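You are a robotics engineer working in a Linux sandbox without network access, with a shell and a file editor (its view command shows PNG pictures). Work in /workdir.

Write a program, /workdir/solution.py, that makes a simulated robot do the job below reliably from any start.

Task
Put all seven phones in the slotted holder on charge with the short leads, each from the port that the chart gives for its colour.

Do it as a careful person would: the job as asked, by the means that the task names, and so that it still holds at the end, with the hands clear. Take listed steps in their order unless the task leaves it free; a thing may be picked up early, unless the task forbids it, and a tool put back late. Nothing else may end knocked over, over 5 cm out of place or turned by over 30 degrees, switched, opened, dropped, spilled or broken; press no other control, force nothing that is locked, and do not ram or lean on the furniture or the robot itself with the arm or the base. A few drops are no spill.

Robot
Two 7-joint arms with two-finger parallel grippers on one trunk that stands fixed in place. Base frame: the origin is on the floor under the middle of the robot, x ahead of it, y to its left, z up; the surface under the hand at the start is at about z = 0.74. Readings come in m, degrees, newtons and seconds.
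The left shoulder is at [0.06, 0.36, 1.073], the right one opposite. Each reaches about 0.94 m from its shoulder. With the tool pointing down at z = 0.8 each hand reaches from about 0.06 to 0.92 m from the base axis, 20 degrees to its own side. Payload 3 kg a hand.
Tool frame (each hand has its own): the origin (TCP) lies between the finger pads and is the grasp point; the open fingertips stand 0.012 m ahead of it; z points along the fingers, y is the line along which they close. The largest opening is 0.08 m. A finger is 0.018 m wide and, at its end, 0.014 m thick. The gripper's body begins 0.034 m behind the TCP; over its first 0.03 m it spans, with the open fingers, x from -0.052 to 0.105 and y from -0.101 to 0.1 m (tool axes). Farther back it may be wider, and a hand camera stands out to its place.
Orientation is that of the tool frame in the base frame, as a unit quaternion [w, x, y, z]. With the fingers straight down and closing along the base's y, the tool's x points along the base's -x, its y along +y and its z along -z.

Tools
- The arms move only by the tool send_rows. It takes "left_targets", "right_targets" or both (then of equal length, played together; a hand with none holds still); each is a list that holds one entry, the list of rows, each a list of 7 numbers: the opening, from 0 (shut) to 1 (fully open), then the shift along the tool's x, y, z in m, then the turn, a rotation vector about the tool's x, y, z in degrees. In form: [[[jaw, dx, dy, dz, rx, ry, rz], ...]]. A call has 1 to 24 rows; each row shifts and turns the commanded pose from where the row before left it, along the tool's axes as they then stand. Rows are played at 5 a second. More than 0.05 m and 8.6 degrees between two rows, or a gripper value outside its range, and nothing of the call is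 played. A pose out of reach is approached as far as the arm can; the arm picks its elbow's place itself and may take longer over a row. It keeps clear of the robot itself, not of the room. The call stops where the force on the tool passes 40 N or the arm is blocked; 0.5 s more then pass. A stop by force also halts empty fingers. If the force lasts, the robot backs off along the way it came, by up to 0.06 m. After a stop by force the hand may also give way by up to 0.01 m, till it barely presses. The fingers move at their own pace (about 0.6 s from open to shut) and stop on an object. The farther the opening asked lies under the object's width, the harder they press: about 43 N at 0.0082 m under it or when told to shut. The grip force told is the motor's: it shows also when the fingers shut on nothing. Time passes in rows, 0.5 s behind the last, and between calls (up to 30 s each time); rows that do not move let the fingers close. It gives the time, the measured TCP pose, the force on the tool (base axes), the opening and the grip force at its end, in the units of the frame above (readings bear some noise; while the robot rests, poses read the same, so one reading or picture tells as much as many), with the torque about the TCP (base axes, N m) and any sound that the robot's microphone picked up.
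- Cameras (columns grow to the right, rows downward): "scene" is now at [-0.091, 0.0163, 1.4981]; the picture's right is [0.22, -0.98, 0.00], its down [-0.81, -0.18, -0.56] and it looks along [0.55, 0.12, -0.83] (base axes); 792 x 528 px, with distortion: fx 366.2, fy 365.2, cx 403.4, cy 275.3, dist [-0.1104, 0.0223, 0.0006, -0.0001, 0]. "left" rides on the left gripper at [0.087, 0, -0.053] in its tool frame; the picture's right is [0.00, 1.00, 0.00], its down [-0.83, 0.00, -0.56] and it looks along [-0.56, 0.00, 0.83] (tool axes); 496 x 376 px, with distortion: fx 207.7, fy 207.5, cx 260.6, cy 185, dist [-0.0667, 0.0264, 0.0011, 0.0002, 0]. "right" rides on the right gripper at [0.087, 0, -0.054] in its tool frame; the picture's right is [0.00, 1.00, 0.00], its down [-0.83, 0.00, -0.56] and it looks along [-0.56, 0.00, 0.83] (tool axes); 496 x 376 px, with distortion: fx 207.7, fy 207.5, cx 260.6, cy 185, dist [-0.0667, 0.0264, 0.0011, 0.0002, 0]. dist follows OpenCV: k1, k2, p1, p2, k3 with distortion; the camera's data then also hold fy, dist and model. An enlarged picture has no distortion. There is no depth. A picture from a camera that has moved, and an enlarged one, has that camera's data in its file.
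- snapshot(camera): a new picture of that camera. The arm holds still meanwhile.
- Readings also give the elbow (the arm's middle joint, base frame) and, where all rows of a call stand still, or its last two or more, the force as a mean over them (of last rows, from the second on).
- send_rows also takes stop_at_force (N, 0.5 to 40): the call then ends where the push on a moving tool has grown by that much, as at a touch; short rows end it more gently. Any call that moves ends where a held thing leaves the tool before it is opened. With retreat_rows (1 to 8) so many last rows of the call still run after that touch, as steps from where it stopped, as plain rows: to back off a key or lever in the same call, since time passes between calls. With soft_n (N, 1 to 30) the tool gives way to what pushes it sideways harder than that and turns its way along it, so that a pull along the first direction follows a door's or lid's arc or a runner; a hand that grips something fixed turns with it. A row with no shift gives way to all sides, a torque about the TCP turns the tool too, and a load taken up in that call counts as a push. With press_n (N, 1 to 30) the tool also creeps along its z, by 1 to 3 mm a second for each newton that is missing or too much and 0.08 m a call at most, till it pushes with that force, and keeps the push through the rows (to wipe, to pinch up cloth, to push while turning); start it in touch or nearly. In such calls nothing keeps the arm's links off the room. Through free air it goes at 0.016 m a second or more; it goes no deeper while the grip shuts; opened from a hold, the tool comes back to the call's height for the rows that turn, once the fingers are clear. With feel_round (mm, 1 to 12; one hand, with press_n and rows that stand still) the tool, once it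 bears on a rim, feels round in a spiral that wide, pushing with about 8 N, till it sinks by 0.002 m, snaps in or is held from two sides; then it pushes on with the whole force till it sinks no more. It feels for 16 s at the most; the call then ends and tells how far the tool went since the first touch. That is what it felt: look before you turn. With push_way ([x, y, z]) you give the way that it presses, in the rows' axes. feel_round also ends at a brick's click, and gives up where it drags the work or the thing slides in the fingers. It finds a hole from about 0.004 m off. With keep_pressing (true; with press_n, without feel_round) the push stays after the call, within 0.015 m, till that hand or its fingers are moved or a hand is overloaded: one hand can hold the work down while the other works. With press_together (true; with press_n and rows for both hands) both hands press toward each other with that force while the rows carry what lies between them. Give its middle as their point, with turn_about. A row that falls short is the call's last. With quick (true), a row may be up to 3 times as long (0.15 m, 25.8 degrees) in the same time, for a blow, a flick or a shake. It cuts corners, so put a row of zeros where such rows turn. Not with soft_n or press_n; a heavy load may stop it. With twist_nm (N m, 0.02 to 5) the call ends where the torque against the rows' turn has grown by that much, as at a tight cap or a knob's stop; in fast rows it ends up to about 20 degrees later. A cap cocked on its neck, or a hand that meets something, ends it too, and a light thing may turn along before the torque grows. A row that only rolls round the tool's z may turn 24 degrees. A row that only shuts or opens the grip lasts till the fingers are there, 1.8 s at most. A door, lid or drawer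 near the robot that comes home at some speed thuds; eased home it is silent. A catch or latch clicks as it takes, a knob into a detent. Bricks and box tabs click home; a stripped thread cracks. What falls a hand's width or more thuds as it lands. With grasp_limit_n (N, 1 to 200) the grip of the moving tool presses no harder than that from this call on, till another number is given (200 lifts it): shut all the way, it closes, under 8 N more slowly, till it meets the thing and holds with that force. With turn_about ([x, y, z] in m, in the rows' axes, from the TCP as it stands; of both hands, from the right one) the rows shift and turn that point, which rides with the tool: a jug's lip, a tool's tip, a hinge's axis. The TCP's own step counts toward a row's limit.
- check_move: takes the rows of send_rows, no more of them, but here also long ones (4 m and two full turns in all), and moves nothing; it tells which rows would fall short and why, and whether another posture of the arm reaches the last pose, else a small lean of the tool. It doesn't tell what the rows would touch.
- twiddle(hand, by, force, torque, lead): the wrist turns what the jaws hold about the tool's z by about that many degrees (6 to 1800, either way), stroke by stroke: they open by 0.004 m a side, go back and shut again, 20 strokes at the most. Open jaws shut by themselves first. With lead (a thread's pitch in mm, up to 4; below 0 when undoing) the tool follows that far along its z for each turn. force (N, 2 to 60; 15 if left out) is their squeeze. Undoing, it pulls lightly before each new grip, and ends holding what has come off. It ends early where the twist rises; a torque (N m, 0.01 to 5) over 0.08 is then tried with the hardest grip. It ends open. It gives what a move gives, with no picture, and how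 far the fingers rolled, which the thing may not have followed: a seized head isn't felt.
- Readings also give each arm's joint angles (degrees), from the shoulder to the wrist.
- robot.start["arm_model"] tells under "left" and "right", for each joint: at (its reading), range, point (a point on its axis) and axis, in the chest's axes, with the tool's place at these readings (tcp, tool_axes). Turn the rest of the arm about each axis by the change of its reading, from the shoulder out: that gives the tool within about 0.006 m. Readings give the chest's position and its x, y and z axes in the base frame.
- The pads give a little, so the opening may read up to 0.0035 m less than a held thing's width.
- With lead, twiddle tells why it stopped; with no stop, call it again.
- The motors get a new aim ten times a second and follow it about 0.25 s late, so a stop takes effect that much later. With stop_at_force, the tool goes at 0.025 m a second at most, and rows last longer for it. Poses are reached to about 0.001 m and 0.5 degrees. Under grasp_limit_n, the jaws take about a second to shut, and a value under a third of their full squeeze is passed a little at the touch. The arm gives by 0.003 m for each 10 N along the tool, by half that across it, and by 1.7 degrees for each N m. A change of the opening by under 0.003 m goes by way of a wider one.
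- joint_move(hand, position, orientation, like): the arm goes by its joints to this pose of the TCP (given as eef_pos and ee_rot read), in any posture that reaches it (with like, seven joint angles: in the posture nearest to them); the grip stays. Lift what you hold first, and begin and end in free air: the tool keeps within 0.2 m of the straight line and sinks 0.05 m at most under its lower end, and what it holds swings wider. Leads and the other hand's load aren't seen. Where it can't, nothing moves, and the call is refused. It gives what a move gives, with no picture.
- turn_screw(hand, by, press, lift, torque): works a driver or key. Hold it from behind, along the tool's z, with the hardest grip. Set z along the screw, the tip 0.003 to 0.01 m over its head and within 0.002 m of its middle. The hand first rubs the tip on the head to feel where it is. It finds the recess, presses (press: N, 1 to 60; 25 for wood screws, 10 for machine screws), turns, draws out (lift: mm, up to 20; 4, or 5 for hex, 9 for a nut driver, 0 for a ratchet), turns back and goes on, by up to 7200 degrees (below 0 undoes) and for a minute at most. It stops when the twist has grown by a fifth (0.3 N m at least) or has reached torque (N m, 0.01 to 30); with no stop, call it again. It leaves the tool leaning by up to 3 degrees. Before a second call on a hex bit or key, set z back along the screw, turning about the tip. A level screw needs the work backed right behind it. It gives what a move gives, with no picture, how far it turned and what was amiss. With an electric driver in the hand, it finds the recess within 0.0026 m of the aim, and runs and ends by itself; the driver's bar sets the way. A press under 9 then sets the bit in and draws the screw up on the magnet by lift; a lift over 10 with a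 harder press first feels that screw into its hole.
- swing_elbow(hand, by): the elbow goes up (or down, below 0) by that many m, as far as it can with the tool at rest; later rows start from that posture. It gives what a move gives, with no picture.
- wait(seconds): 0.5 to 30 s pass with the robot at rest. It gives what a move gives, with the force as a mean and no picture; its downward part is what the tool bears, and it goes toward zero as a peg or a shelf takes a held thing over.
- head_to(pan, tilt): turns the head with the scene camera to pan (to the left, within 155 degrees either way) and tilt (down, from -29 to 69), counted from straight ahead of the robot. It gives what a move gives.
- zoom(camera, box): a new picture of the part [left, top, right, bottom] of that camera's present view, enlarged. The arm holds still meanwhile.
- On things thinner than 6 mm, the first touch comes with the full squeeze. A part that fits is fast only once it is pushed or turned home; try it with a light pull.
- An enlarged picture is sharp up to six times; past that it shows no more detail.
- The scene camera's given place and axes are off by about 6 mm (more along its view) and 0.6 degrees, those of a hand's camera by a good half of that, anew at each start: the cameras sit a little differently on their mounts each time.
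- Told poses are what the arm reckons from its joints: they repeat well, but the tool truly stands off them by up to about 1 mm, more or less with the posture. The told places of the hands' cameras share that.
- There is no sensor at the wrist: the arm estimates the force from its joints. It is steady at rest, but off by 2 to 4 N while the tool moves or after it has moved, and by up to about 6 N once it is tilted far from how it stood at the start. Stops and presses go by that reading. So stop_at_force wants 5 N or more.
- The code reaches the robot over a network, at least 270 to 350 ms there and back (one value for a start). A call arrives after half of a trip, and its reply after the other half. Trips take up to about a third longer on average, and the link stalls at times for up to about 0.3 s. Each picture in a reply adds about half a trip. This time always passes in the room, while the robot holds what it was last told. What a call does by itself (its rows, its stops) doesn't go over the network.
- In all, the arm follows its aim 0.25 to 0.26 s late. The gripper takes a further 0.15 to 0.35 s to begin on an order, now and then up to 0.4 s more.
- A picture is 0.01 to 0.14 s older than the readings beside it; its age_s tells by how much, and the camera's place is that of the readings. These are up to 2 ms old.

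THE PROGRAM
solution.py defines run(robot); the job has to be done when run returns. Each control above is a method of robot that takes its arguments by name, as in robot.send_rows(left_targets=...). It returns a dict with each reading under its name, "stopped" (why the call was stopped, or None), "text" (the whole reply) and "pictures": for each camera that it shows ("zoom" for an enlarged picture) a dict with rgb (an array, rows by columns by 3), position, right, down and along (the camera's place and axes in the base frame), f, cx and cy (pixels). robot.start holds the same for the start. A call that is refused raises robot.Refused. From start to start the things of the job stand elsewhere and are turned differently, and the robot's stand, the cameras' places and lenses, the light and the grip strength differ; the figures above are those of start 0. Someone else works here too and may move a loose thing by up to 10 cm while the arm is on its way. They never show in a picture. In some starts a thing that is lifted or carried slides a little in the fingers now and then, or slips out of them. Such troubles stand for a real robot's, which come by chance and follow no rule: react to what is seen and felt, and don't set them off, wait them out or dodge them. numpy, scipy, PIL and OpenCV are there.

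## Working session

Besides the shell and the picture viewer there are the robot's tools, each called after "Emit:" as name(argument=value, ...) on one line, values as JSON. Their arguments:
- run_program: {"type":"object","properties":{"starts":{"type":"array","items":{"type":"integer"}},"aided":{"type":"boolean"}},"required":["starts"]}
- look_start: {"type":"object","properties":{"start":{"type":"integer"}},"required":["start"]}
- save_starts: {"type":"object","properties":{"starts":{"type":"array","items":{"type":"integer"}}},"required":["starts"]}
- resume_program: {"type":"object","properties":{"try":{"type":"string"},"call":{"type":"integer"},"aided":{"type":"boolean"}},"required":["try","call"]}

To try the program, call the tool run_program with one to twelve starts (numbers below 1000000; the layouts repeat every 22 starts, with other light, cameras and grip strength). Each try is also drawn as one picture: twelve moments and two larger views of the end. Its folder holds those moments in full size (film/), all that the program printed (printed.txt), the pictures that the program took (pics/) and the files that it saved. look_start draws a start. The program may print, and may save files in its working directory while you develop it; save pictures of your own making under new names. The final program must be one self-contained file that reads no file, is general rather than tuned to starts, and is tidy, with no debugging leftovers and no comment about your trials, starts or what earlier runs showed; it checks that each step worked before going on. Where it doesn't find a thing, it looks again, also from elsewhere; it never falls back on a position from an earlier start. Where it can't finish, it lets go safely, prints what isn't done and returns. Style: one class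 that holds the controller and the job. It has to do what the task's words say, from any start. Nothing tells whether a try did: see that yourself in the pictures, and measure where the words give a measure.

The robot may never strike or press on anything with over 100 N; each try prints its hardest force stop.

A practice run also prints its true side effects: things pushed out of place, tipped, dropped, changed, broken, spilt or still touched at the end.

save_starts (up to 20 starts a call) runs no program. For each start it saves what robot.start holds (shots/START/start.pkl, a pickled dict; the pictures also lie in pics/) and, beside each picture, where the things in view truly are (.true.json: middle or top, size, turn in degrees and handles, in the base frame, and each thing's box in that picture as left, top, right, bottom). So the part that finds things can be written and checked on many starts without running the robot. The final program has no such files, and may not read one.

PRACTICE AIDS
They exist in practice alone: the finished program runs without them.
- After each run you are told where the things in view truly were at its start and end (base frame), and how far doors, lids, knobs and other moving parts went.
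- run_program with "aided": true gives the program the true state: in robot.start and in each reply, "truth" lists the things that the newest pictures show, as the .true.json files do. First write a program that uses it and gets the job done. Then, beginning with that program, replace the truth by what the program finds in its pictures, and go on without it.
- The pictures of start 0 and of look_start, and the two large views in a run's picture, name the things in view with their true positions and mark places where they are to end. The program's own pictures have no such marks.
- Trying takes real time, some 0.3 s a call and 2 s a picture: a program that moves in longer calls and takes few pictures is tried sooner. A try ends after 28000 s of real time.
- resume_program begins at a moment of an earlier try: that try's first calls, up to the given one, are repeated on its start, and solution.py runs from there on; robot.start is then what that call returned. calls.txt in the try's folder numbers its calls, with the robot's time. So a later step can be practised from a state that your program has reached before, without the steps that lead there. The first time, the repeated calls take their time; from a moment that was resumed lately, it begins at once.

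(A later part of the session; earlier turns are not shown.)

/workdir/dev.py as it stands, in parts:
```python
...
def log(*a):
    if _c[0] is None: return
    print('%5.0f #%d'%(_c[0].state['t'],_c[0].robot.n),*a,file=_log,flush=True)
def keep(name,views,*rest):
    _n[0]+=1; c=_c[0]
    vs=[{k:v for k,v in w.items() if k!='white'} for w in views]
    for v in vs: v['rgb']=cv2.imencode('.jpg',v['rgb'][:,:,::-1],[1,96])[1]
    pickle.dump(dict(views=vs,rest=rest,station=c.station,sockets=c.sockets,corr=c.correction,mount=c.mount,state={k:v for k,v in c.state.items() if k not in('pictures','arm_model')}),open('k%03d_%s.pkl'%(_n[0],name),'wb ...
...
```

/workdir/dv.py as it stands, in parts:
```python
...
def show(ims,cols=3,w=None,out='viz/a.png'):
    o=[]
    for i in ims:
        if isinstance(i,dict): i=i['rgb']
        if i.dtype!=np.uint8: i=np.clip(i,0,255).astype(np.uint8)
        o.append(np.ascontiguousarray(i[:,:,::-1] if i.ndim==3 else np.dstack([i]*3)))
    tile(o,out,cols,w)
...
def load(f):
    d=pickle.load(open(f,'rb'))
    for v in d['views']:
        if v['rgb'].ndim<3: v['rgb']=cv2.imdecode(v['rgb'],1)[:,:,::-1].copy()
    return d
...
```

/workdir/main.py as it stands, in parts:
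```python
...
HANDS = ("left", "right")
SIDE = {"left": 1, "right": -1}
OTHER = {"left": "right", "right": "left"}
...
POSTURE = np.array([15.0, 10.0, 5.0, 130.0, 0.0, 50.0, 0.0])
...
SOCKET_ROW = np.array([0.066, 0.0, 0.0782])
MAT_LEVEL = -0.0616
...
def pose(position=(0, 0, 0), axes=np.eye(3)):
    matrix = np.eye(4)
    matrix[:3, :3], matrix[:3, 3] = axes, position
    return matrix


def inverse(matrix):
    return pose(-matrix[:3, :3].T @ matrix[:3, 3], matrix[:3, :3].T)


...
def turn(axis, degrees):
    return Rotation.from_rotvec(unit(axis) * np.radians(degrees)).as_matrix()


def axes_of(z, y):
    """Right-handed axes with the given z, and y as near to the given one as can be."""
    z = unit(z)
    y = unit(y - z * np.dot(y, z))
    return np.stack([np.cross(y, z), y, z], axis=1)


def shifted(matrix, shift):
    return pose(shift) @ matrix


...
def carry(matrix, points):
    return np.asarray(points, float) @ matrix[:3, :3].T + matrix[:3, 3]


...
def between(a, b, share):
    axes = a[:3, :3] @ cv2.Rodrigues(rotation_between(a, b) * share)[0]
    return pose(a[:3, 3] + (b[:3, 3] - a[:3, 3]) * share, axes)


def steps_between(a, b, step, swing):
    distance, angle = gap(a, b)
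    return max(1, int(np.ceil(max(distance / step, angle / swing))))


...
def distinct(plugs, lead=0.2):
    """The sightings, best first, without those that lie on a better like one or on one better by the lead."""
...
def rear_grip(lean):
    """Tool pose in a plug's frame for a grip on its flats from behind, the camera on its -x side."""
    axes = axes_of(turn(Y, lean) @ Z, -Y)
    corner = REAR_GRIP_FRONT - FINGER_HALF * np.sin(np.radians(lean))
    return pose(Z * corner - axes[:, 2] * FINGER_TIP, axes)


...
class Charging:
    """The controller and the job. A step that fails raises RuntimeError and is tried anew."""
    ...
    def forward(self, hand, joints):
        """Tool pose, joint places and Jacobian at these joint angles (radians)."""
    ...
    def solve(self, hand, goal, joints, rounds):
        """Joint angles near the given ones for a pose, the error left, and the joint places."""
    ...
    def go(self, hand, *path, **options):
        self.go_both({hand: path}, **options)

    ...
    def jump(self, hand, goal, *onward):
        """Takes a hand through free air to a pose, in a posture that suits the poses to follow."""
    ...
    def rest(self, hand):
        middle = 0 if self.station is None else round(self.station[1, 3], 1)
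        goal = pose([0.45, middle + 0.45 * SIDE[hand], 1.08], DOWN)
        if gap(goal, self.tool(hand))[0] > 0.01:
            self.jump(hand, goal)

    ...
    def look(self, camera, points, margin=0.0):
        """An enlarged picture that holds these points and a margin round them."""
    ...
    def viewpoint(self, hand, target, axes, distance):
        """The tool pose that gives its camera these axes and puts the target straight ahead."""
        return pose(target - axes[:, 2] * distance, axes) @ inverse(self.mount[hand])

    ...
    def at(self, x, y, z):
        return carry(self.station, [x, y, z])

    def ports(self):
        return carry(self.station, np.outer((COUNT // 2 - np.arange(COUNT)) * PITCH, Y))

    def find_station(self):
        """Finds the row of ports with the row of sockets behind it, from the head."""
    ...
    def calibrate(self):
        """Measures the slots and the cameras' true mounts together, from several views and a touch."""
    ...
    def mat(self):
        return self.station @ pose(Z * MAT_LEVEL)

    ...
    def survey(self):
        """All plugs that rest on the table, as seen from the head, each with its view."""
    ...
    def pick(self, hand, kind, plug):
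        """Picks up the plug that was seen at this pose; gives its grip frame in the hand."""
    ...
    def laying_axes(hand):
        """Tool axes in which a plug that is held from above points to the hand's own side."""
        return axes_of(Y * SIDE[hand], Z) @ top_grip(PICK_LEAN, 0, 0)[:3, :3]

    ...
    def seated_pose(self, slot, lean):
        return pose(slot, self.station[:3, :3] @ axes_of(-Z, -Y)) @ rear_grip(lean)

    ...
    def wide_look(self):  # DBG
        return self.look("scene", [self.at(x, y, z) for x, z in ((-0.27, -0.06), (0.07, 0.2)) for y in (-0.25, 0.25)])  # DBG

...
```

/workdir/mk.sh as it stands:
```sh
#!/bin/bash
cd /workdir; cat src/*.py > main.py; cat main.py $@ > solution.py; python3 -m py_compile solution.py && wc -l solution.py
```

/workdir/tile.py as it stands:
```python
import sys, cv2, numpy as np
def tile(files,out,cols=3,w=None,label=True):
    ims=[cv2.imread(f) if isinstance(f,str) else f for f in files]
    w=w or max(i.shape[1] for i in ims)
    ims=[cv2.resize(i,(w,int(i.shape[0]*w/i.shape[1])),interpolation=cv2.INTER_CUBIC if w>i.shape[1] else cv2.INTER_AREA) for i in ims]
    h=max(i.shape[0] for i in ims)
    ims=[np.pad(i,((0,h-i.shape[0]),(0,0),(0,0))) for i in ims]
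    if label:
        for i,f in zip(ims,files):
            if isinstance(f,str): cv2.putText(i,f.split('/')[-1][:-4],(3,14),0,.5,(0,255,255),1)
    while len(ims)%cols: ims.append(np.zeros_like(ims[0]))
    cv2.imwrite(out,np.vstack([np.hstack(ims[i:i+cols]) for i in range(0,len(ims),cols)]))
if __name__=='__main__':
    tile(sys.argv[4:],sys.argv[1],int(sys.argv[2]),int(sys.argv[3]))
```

View /workdir/viz/a.png

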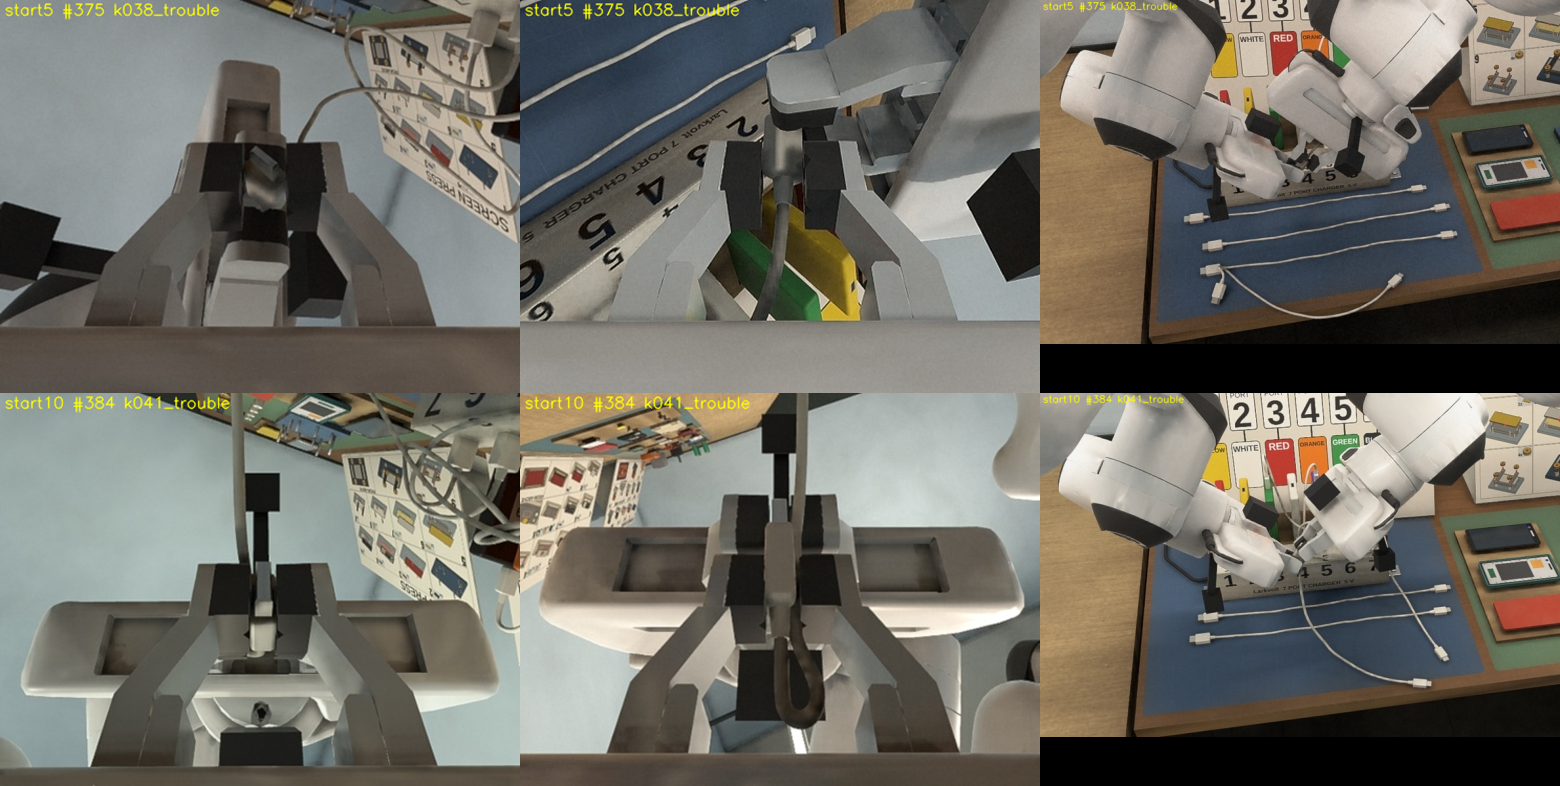

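```bash
cd /workdir && cat > exp1.py <<'EOF'

def job(self):
    for hand in HANDS: self.rest(hand)
    self.find_station(); self.calibrate()
    plugs=[p for p in distinct(self.survey(),0) if p[0]>.8 and p[1]==KIND and (p[2][1,3]-self.station[1,3])*SIDE[HAND]>0]
    _,kind,plug,_=min(plugs,key=self.hardship); hand=HAND; side=SIDE[hand]; other=OTHER[hand]
    self.pick(hand,kind,plug)
    ax=self.laying_axes(hand); x=carry(inverse(self.station),plug[:3,3])[0]
    P=lambda *p: self.mat()@pose(p,ax)
    self.go(hand,P(x,.13*side,.15),P(x,.02*side,.28),P(x,-.08*side,.35),P(x,-.1*side,.39),step=.03)
    box=[self.at(x,y,MAT_LEVEL+z) for x in (-.25,-.1) for y in (-.22,.22) for z in (0,.15)]
    def film(n,name):
        V=[];T=[]
        for i in range(n): V.append(self.look('scene',box,0)); 
        keep(name,V)
    film(6,'up')
    self.go(hand,P(-.17,.07*side,.42),step=.02)
    box=[self.at(x,y,MAT_LEVEL+z) for x in (-.2,-.14) for y in (-.06,.06) for z in (0.05,.14)]
    film(8,'moved')
    self.state=self.robot.wait(seconds=4); film(8,'waited')
    tgt=self.at(-.17,0,MAT_LEVEL+.09)
    self.opening[other]=.04
    for yaw in (0,-40*side):
        axes=self.station[:3,:3]@turn(Z,yaw)@turn(Y,-48)@axes_of(-Z,X)
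        self.jump(other,self.viewpoint(other,tgt,axes,.16))
        keep('near',[self.look(other,tgt,.05) for i in range(3)]+[self.look(hand,tgt,.05),self.wide_look()])
    log('done')
Charging.run=job
KIND,HAND='slim','right'
EOF
./mk.sh dev.py exp1.py
```

```text
1407 solution.py
```

Emit:
run_program(starts=[3])

```text
start 3: the program ran to its end; ended at 97 s after 71 calls; force stops 0; side effects: ch lead0 c is still touched; ch lead0 is still touched; picture: runs/014_start3/film.png
truly, at the start (base frame, m): short lead middle [0.39, -0.052, 0.742]; wide plug middle [0.386, 0.134, 0.744], turned 90.0 degrees; slim plug middle [0.394, -0.236, 0.743], turned 92.0 degrees; short lead middle [0.421, -0.015, 0.742]; wide plug middle [0.421, 0.171, 0.744], turned 88.0 degrees; slim plug middle [0.421, -0.198, 0.743], turned 94.0 degrees; short lead middle [0.442, -0.083, 0.742]; wide plug middle [0.451, 0.103, 0.744], turned 93.0 degrees; slim plug middle [0.432, -0.266, 0.743], turned 87.0 degrees; short lead middle [0.466, -0.013, 0.742]; wide plug middle [0.46, 0.173, 0.744], turned 88.0 degrees; slim plug middle [0.472, -0.196, 0.743], turned 92.0 degrees; short lead middle [0.51, -0.073, 0.742]; wide plug middle [0.506, 0.113, 0.744], turned 90.0 degrees; slim plug middle [0.515, -0.257, 0.743], turned 92.0 degrees; short lead middle [0.563, -0.002, 0.742]
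truly, at the end (base frame, m): short lead middle [0.397, -0.083, 1.008]; wide plug middle [0.37, -0.097, 0.829], turned 105.0 degrees; slim plug middle [0.448, -0.092, 1.149], turned -137.0 degrees; short lead middle [0.421, -0.015, 0.742]; wide plug middle [0.421, 0.171, 0.744], turned 88.0 degrees; slim plug middle [0.421, -0.198, 0.743], turned 94.0 degrees; short lead middle [0.442, -0.083, 0.742]; wide plug middle [0.451, 0.103, 0.744], turned 93.0 degrees; slim plug middle [0.432, -0.266, 0.743], turned 87.0 degrees; short lead middle [0.466, -0.013, 0.742]; wide plug middle [0.46, 0.173, 0.744], turned 88.0 degrees; slim plug middle [0.472, -0.196, 0.743], turned 92.0 degrees; short lead middle [0.51, -0.073, 0.742]; wide plug middle [0.506, 0.113, 0.744], turned 90.0 degrees; slim plug middle [0.515, -0.257, 0.743], turned 92.0 degrees; short lead middle [0.563, -0.002, 0.742]
EXC RuntimeError('a move was refused: it found no way there; nothing moved')
real time 215
```

```bash
cd /workdir && ls runs/014_start3; tail -8 runs/014_start3/moves.txt | cut -c1-150; tail -32 runs/014_start3/calls.txt | cut -c1-40 | tr '\n' ';'; python3 - <<'EOF'
from dv import *
ims=[]
for n in ('up','moved','waited'):
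    d=load(glob.glob('runs/014_start3/k*_%s.pkl'%n)[0]); ims+=d['views'][:6]
show(ims,6,260)
EOF
```

```text
calls.txt
film
film.png
k001_survey.pkl
k002_pick.pkl
k003_up.pkl
k004_moved.pkl
k005_waited.pkl
k006_near.pkl
log.txt
moves.txt
pics
printed.txt
solution.py
37 65.9 send_ r n3 p[0.394, -0.249, 0.755] q[-16, 22, 23, 161, -18, -3, -68] F[-1.4, 0.9, 0.5] w0.0187  
38 67.3 send_ r n1 p[0.394, -0.25, 0.755] q[-16, 22, 23, 161, -18, -3, -68] F[-1.7, 0.6, 0.8] w0.0108  
39 68.6 send_ r n2 p[0.394, -0.25, 0.804] q[-45, 14, 53, 165, -14, 6, -71] F[-1.3, 0.4, -3.0] w0.0108  
40 73.0 send_ r n18 p[0.393, 0.065, 1.131] q[-82, 11, 135, 121, -2, 59, -36] F[-0.6, 1.6, -1.5] w0.0108  
47 78.8 send_ r n10 p[0.447, -0.105, 1.161] q[-97, 31, 135, 128, -15, 68, -43] F[-1.2, 2.1, -0.1] w0.0108  
56 87.6 wait  
65 94.4 joint l n0 p[0.425, -0.034, 0.906] q[32, 11, 15, 135, -28, 28, 71] F[0.1, -0.3, -1.7] w0.0048  
71 joint_move REFUSED it found no way there; nothing moved
39 68.6 s send_rows;40 73.0 s send_rows;41 73.3 s zoom;42 73.8 s zoom;43 74.3 s zoom;44 74.7 s zoom;45 75.2 s zoom;46 75.8 s zoom;47 78.8 s send_rows;48 79.1 s zoom;49 79.7 s zoom;50 80.2 s zoom;51 80.6 s zoom;52 81.1 s zoom;53 81.6 s zoom;54 82.1 s zoom;55 82.6 s zoom;56 87.6 s wait;57 87.9 s zoom;58 88.4 s zoom;59 88.9 s zoom;60 89.4 s zoom;61 89.9 s zoom;62 90.4 s zoom;63 90.8 s zoom;64 91.3 s zoom;65 94.4 s joint_move;66 94.7 s zoom;67 95.2 s zoom;68 95.6 s zoom;69 96.1 s zoom;70 96.6 s zoom;
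```

View /workdir/viz/a.png

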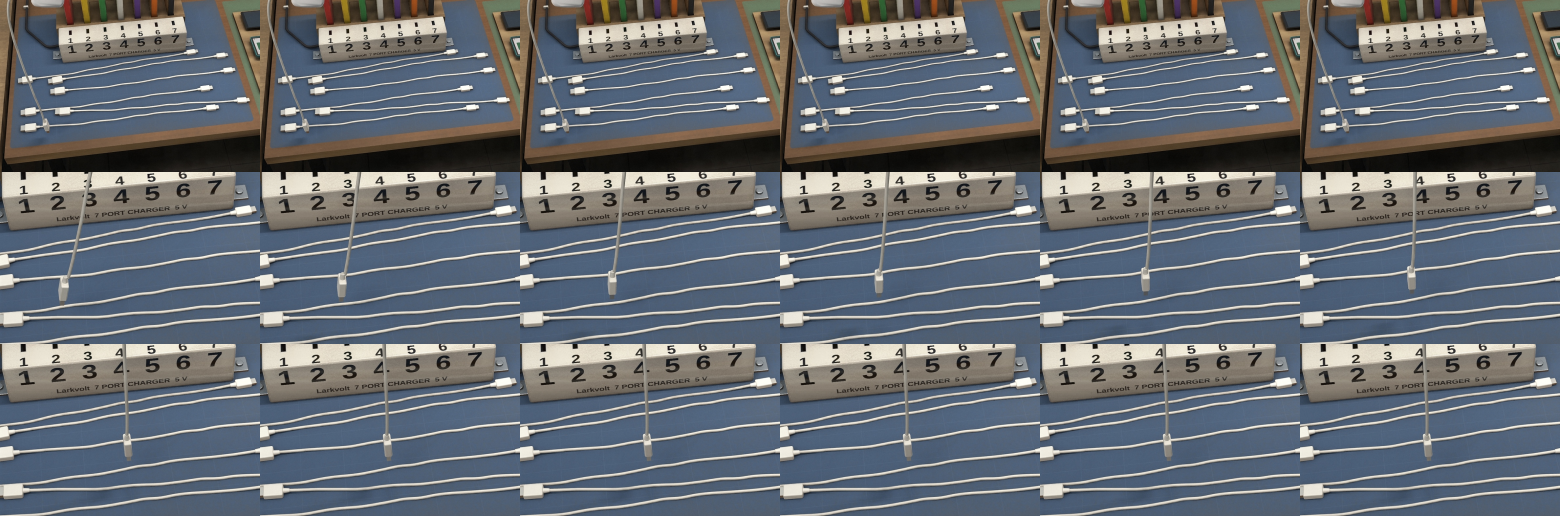

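View /workdir/runs/014_start3/film.png

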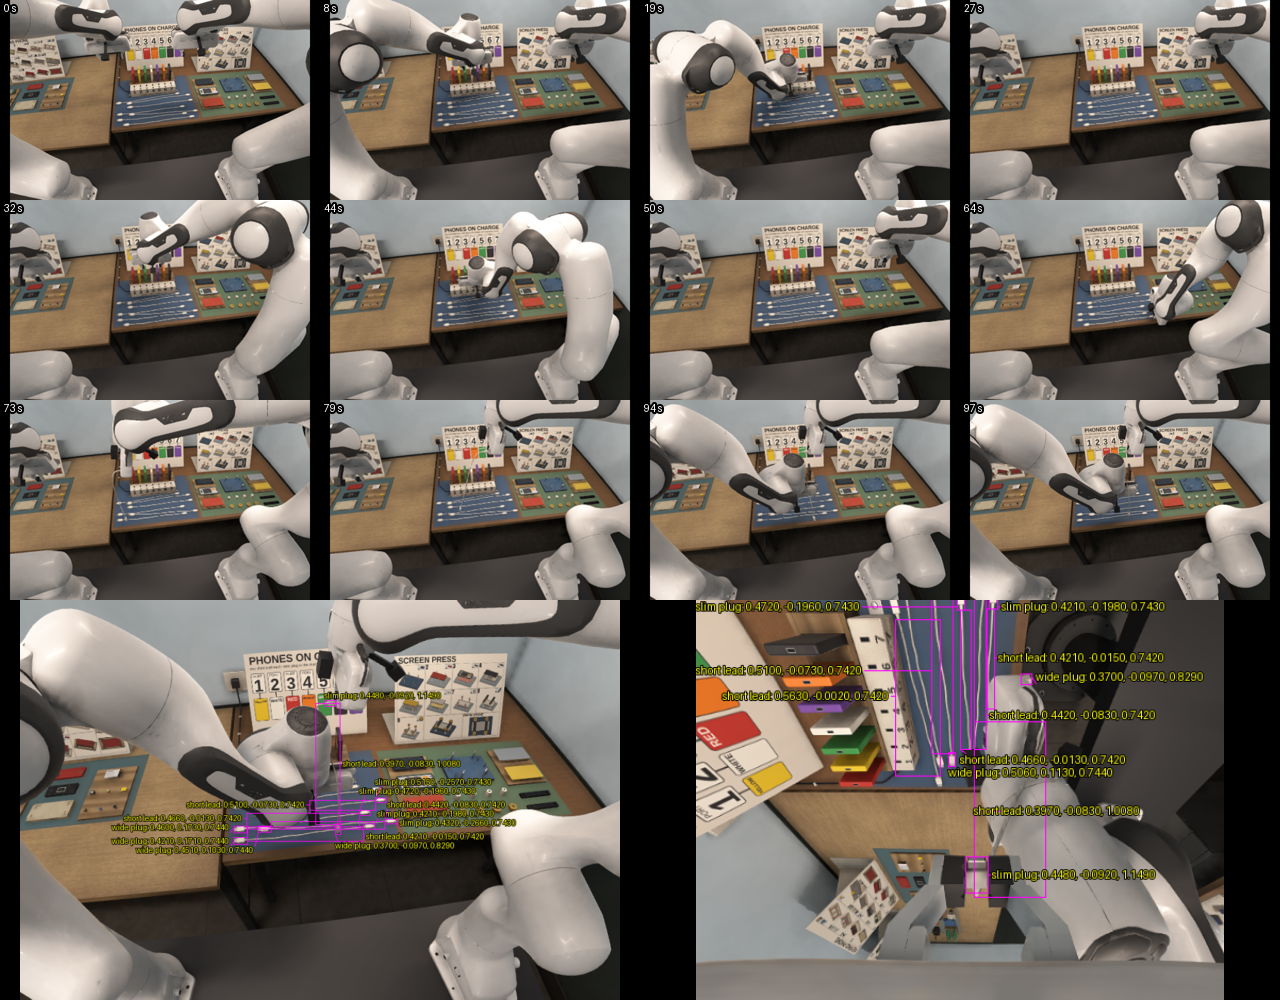

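```bash
cd /workdir && cat > t21.py <<'EOF'
from dv import *
import sys
c=Charging(R); rng=np.random.default_rng(0)
def sim(hand,j,path):
    here=c.forward(hand,j)[0]; J=[j]; E=[]
    for goal in path:
        n=steps_between(here,goal,.04,8)
        for s in range(1,n+1):
            j,e,p=c.solve(hand,between(here,goal,s/n),j,8); J.append(j); E.append(p[3,2])
            if e>.004: return None
        here=goal
    return np.degrees(J),min(E)
def hang(side,p,yaw): return c.mat()@pose(p,turn(Z,-side*yaw)@axes_of(-Z,-Y))
def score(hand,r):
    J,el=r; lo,hi=np.degrees(c.arm[hand]['range'].T); m=(np.minimum(J-lo,hi-J)*[1,1,1,3,1,1,1]).min()
    return min(m,(el-1.0)*200,abs(J[:,5]).min()+12,J[:,3].min()-25)
if __name__=='__main__':
  dy=float(sys.argv[1]); hx=float(sys.argv[2])
  for xy in ((0.568,0.115),(0.568,-0.085),(0.718,0.115),(0.718,-0.085)):
    c.station=pose([*xy,0.802]); c.sockets=c.ports()+SOCKET_ROW
    for hand,slots in (('left',c.ports()[[0,6]]),('right',c.sockets[[0,6]])):
      side=SIDE[hand]; p=[-.14,-dy*side-hx*xy[1],.065]
      V=[shifted(hang(side,p,y)@rear_grip(45)@pose([.0,0,-.03]),Z*.1) for y in (65,15)]
      G=hang(side,p,0)@rear_grip(45)
      seeds=[]
      for sw in (-40,0,40,80):
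        for q5 in (0,70,-70,140,-140):
            j,e,_=c.solve(hand,V[0],np.radians(np.clip(POSTURE+[sw,0,-sw,0,q5,0,-q5+side*65*-1+20],-160,115)),50)
            if e<.002: seeds.append(j)
      o=[]
      for s in slots:
        S=c.seated_pose(s,45); path=[V[1],G@pose([0,0,-.03]),G,shifted(S,[-.08,0,.07]),S,S@pose([0,0,-.12])]
        rs=[r for r in (sim(hand,j,path) for j in seeds) if r]
        if not rs: o.append('none'); continue
        r=max(rs,key=lambda r:score(hand,r)); o.append('%3d %s>%s'%(score(hand,r),r[0][0].round().astype(int).tolist(),r[0][-4].round().astype(int).tolist()))
      print(xy,hand[0],*o)
EOF
python3 t21.py 0.0 0.5; echo; python3 t21.py 0.1 0.5
```

```text
(0.568, 0.115) l   0 [-17, -18, 56, 155, 109, 31, -121]>[-82, -50, 114, 138, 152, 18, -94]   0 [111, -26, -90, 165, -24, -18, -26]>[95, 49, -43, 127, 63, -11, 4]
(0.568, 0.115) r none   0 [52, 12, -21, 146, -57, -32, 30]>[65, 40, -20, 96, 125, -27, -82]
(0.568, -0.085) l   0 [128, 6, -78, 141, 117, 16, -124]>[93, 51, -49, 109, 157, -9, -93] none
(0.568, -0.085) r   1 [124, -16, -105, 160, -51, -23, 3]>[96, 46, -57, 122, 24, 1, 35]   1 [124, -16, -105, 160, -51, -23, 3]>[73, 25, -53, 146, 1, -23, 28]
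(0.718, 0.115) l  12 [94, 23, -70, 133, 99, 43, -116]>[73, 57, -56, 113, 131, 16, -79]   4 [79, 14, -54, 133, 95, 35, -117]>[57, 60, -25, 69, 152, -24, -108]
(0.718, 0.115) r none  14 [99, 37, -68, 123, 107, 45, -104]>[80, 69, -63, 91, 69, 19, -2]
(0.718, -0.085) l  12 [-28, 38, 56, 128, -50, -4, -1]>[71, 55, -38, 107, 53, -6, 1]   8 [-28, 38, 56, 128, -50, -4, -1]>[83, 85, -65, 67, 46, 29, 40]
(0.718, -0.085) r none  14 [87, 18, -61, 132, 97, 38, -115]>[26, 39, -3, 91, 117, -17, -99]

(0.568, 0.115) l   0 [128, 6, -78, 141, 117, 16, -124]>[97, 50, -65, 138, 152, 18, -96]   0 [128, 6, -78, 141, 117, 16, -124]>[91, 52, -46, 104, 158, -13, -94]
(0.568, 0.115) r  11 [25, 18, 24, 139, -22, -20, 3]>[100, 82, -75, 81, 54, 36, 36]  11 [25, 18, 24, 139, -22, -20, 3]>[104, 59, -64, 119, 74, 10, -5]
(0.568, -0.085) l  10 [30, 17, 14, 140, -34, -21, 14]>[108, 62, -57, 123, 107, 4, -29]  10 [30, 17, 14, 140, -34, -21, 14]>[111, 84, -69, 96, 60, 28, 36]
(0.568, -0.085) r   0 [116, 7, -64, 139, 118, 15, -123]>[74, 48, -36, 84, 158, -27, -109]   1 [52, 12, -21, 146, -57, -32, 30]>[100, 53, -73, 132, 120, 18, -64]
(0.718, 0.115) l  12 [-27, 35, 58, 132, -21, -6, -26]>[81, 68, -65, 116, 129, 25, -66]  12 [-27, 35, 58, 132, -21, -6, -26]>[83, 67, -52, 100, 75, 6, -8]
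(0.718, 0.115) r none  16 [90, 37, -51, 109, 101, 33, -95]>[80, 69, -62, 91, 68, 19, -2]
(0.718, -0.085) l  15 [92, 37, -54, 111, 103, 35, -96]>[82, 65, -50, 102, 84, 5, -19]  12 [-10, 43, 49, 113, -66, 1, 21]>[58, 62, -21, 68, -36, 26, 82]
(0.718, -0.085) r  14 [99, 37, -68, 123, 107, 45, -104]>[81, 72, -64, 88, 66, 22, 4]  13 [-24, 36, 54, 128, -40, -6, -8]>[38, 35, -20, 113, 40, -11, -15]
```

```bash
cd /workdir; ls; wc -l src/*; cat mk.sh; cat src/a_head.py
```

```text
__pycache__
at.py
ba0.pkl
base.py
base2.py
cal.pkl
dev.py
dev_data.py
dv.py
exp1.py
geo.py
kin.py
kv.py
lg.py
main.py
mk.sh
mont.py
pics
pk.py
runs
shots
solution.py
src
src_old1
start0
sv.py
t1.py
t10.py
t11.py
t12.py
t13.py
t14.py
t15.py
t16.py
t17.py
t18.py
t19.py
t2.py
t20.py
t21.py
t3.py
t4.py
t5.py
t6.py
t7.py
t8.py
t9.py
tile.py
viz
  204 src/a_head.py
  274 src/b_plug.py
  215 src/c_robot.py
  201 src/d_station.py
  447 src/e_leads.py
    4 src/z_run.py
 1345 total
#!/bin/bash
cd /workdir; cat src/*.py > main.py; cat main.py $@ > solution.py; python3 -m py_compile solution.py && wc -l solution.py
"""Puts the seven phones on charge, lead by lead.

The plugs lie flat but go in upright, so one hand picks a plug from above and
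passes it to the other, which holds it from behind and pushes it home.
Lengths are in metres, angles in degrees, poses are 4 x 4 matrices.
A plug's frame lies at its shoulder: z to the tip, x across its width.
The station's frame lies at the middle port: x to the phones, y to port 1.
"""
import functools
import itertools

import cv2
import numpy as np
from scipy.optimize import least_squares, linear_sum_assignment
from scipy.spatial.transform import Rotation

X, Y, Z = np.eye(3)
HANDS = ("left", "right")
SIDE = {"left": 1, "right": -1}
OTHER = {"left": "right", "right": "left"}
DOWN = np.diag([-1.0, 1.0, -1.0])
FULL_OPENING = 0.08
FINGER_TIP = 0.012
FINGER_HALF = 0.009
FINGER_THICK = 0.014
PICK_LEAN = 10
TOP_GRIP_REAR = -0.0085
REAR_GRIP_FRONT = -0.0102
TABLE_HEIGHT = 0.74
LAY_LINE = -0.21
POSTURE = np.array([15.0, 10.0, 5.0, 130.0, 0.0, 50.0, 0.0])

COUNT = 7
PITCH = 0.038
SOCKET_ROW = np.array([0.066, 0.0, 0.0782])
MAT_LEVEL = -0.0616
PORT_HALF = (0.0062, 0.0025)
SOCKET_HALF = (0.0043, 0.0015)
PLUGS = {
    "wide": {"width": 0.016, "thick": 0.008, "length": 0.022, "shell": (0.012, 0.0045, 0.009)},
    "slim": {"width": 0.012, "thick": 0.0065, "length": 0.020, "shell": (0.0084, 0.0026, 0.0065)},
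}
RELIEF = 0.007
PLAN_HEIGHT = 0.003
CABLE_RADIUS = 0.002
CABLE_LENGTH = 0.338
COLOURS = {
    "red": (190, 45, 40), "orange": (225, 120, 35), "yellow": (225, 195, 45),
    "green": (55, 145, 70), "purple": (110, 60, 170), "white": (225, 225, 220),
    "black": (40, 40, 42),
}


def pose(position=(0, 0, 0), axes=np.eye(3)):
    matrix = np.eye(4)
    matrix[:3, :3], matrix[:3, 3] = axes, position
    return matrix


def inverse(matrix):
    return pose(-matrix[:3, :3].T @ matrix[:3, 3], matrix[:3, :3].T)


def unit(vector):
    return np.asarray(vector, float) / np.linalg.norm(vector)


def turn(axis, degrees):
    return Rotation.from_rotvec(unit(axis) * np.radians(degrees)).as_matrix()


def axes_of(z, y):
    """Right-handed axes with the given z, and y as near to the given one as can be."""
    z = unit(z)
    y = unit(y - z * np.dot(y, z))
    return np.stack([np.cross(y, z), y, z], axis=1)


def shifted(matrix, shift):
    return pose(shift) @ matrix


def nudge(change):
    """The pose of a shift and a rotation vector (radians), given as six numbers."""
    return pose(change[:3], cv2.Rodrigues(np.asarray(change[3:], float))[0])


def carry(matrix, points):
    return np.asarray(points, float) @ matrix[:3, :3].T + matrix[:3, 3]


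def rotation_between(a, b):
    return Rotation.from_matrix(a[:3, :3].T @ b[:3, :3]).as_rotvec()


def gap(a, b):
    """Distance and angle between two poses."""
    return np.linalg.norm(a[:3, 3] - b[:3, 3]), np.degrees(np.linalg.norm(rotation_between(a, b)))


def between(a, b, share):
    axes = a[:3, :3] @ cv2.Rodrigues(rotation_between(a, b) * share)[0]
    return pose(a[:3, 3] + (b[:3, 3] - a[:3, 3]) * share, axes)


def steps_between(a, b, step, swing):
    distance, angle = gap(a, b)
    return max(1, int(np.ceil(max(distance / step, angle / swing))))


def routes(a, b):
    """Ways for a hand between two poses: straight, upright in between, and the long way round."""
    (ax, ay), (bx, by) = a[:2, 1], b[:2, 1]
    swing = np.degrees(np.arctan2(ax * by - ay * bx, ax * bx + ay * by))
    yield [b]
    for total in (swing, swing - np.copysign(360, swing)):
        yield [pose(between(a, b, share)[:3, 3], turn(Z, total * share) @ axes_of(-Z, a[:3, 1]))
               for share in (1 / 3, 2 / 3)] + [b]


def camera_pose(picture):
    return pose(picture["position"], axes_of(picture["along"], np.asarray(picture["down"])))


def project(view, points):
    local = carry(inverse(view["pose"]), points)
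    return local[..., :2] / np.maximum(local[..., 2:], 1e-3) * view["f"] + view["centre"]


def rays(view, pixels):
    flat = (np.asarray(pixels, float) - view["centre"]) / view["f"]
    return np.concatenate([flat, np.ones_like(flat[..., :1])], axis=-1) @ view["pose"][:3, :3].T


def sample(image, pixels, outside=None):
    """The image's values at a grid of pixel positions."""
    pixels = np.asarray(pixels, np.float32)
    border = cv2.BORDER_REPLICATE if outside is None else cv2.BORDER_CONSTANT
    return cv2.remap(image, pixels[..., 0], pixels[..., 1], cv2.INTER_LINEAR,
                     borderMode=border, borderValue=outside or 0)


def in_picture(view, pixels, margin=0):
    size = np.array(view["rgb"].shape[1::-1])
    return ((pixels >= margin) & (pixels <= size - 1 - margin)).all(axis=-1)


def disc(radius):
    size = 2 * int(round(radius)) + 1
    return cv2.getStructuringElement(cv2.MORPH_ELLIPSE, (size, size))


def box_corners(half_x, half_y, low, high):
    return np.array(list(itertools.product((-half_x, half_x), (-half_y, half_y), (low, high))))


def grid(plane, xs, ys):
    """Points of a plane: rows along its x, columns along its y."""
    xs, ys = np.meshgrid(xs, ys, indexing="ij")
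    return carry(plane, np.stack([xs, ys, np.zeros_like(xs)], axis=-1))


def span(half, step):
    count = int(round(half / step))
    return np.arange(-count, count + 1) * step


def peak(scores):
    """Row and column of the highest score, to a fraction of a cell."""
    row, column = np.unravel_index(scores.argmax(), scores.shape)

    def fraction(line, at):
        if not 0 < at < len(line) - 1:
            return at
        before, top, after = line[at - 1:at + 2]
        return at + 0.5 * (before - after) / min(before - 2 * top + after, -1e-9)
    return np.array([fraction(scores[:, column], row), fraction(scores[row], column)])


def slot_match(patch, half, step, rim):
    """How well a dark slot with a lighter rim fits at each cell of a rectified patch."""
    inside = [np.clip((size - abs(span(size + rim, step))) / (2 * step) + 0.5, 0, 1) for size in half]
    template = (1 - np.outer(*inside)).astype(np.float32)
    margins = [(size // 2, size // 2) for size in template.shape]
    return cv2.matchTemplate(np.pad(patch, margins, "edge"), template, cv2.TM_CCOEFF_NORMED)


def colour_costs(colours):
    """Unlikeness of RGB samples to each named colour, whatever the brightness."""
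    def features(rgb):
        rgb = np.log(np.asarray(rgb, float) + 12)
        level = rgb.mean(axis=-1, keepdims=True)
        return np.concatenate([rgb - level, 0.6 * level], axis=-1)
    seen, known = features(colours), features(list(COLOURS.values()))
    seen = seen - seen.mean(axis=0) + known.mean(axis=0)
    return np.linalg.norm(seen[:, None] - known[None], axis=2)


def name_colours(colours):
    """One name each for seven RGB samples, and the worst unlikeness."""
    costs = colour_costs(colours)
    rows, columns = linear_sum_assignment(costs)
    return [list(COLOURS)[column] for column in columns], costs[rows, columns].max()
```

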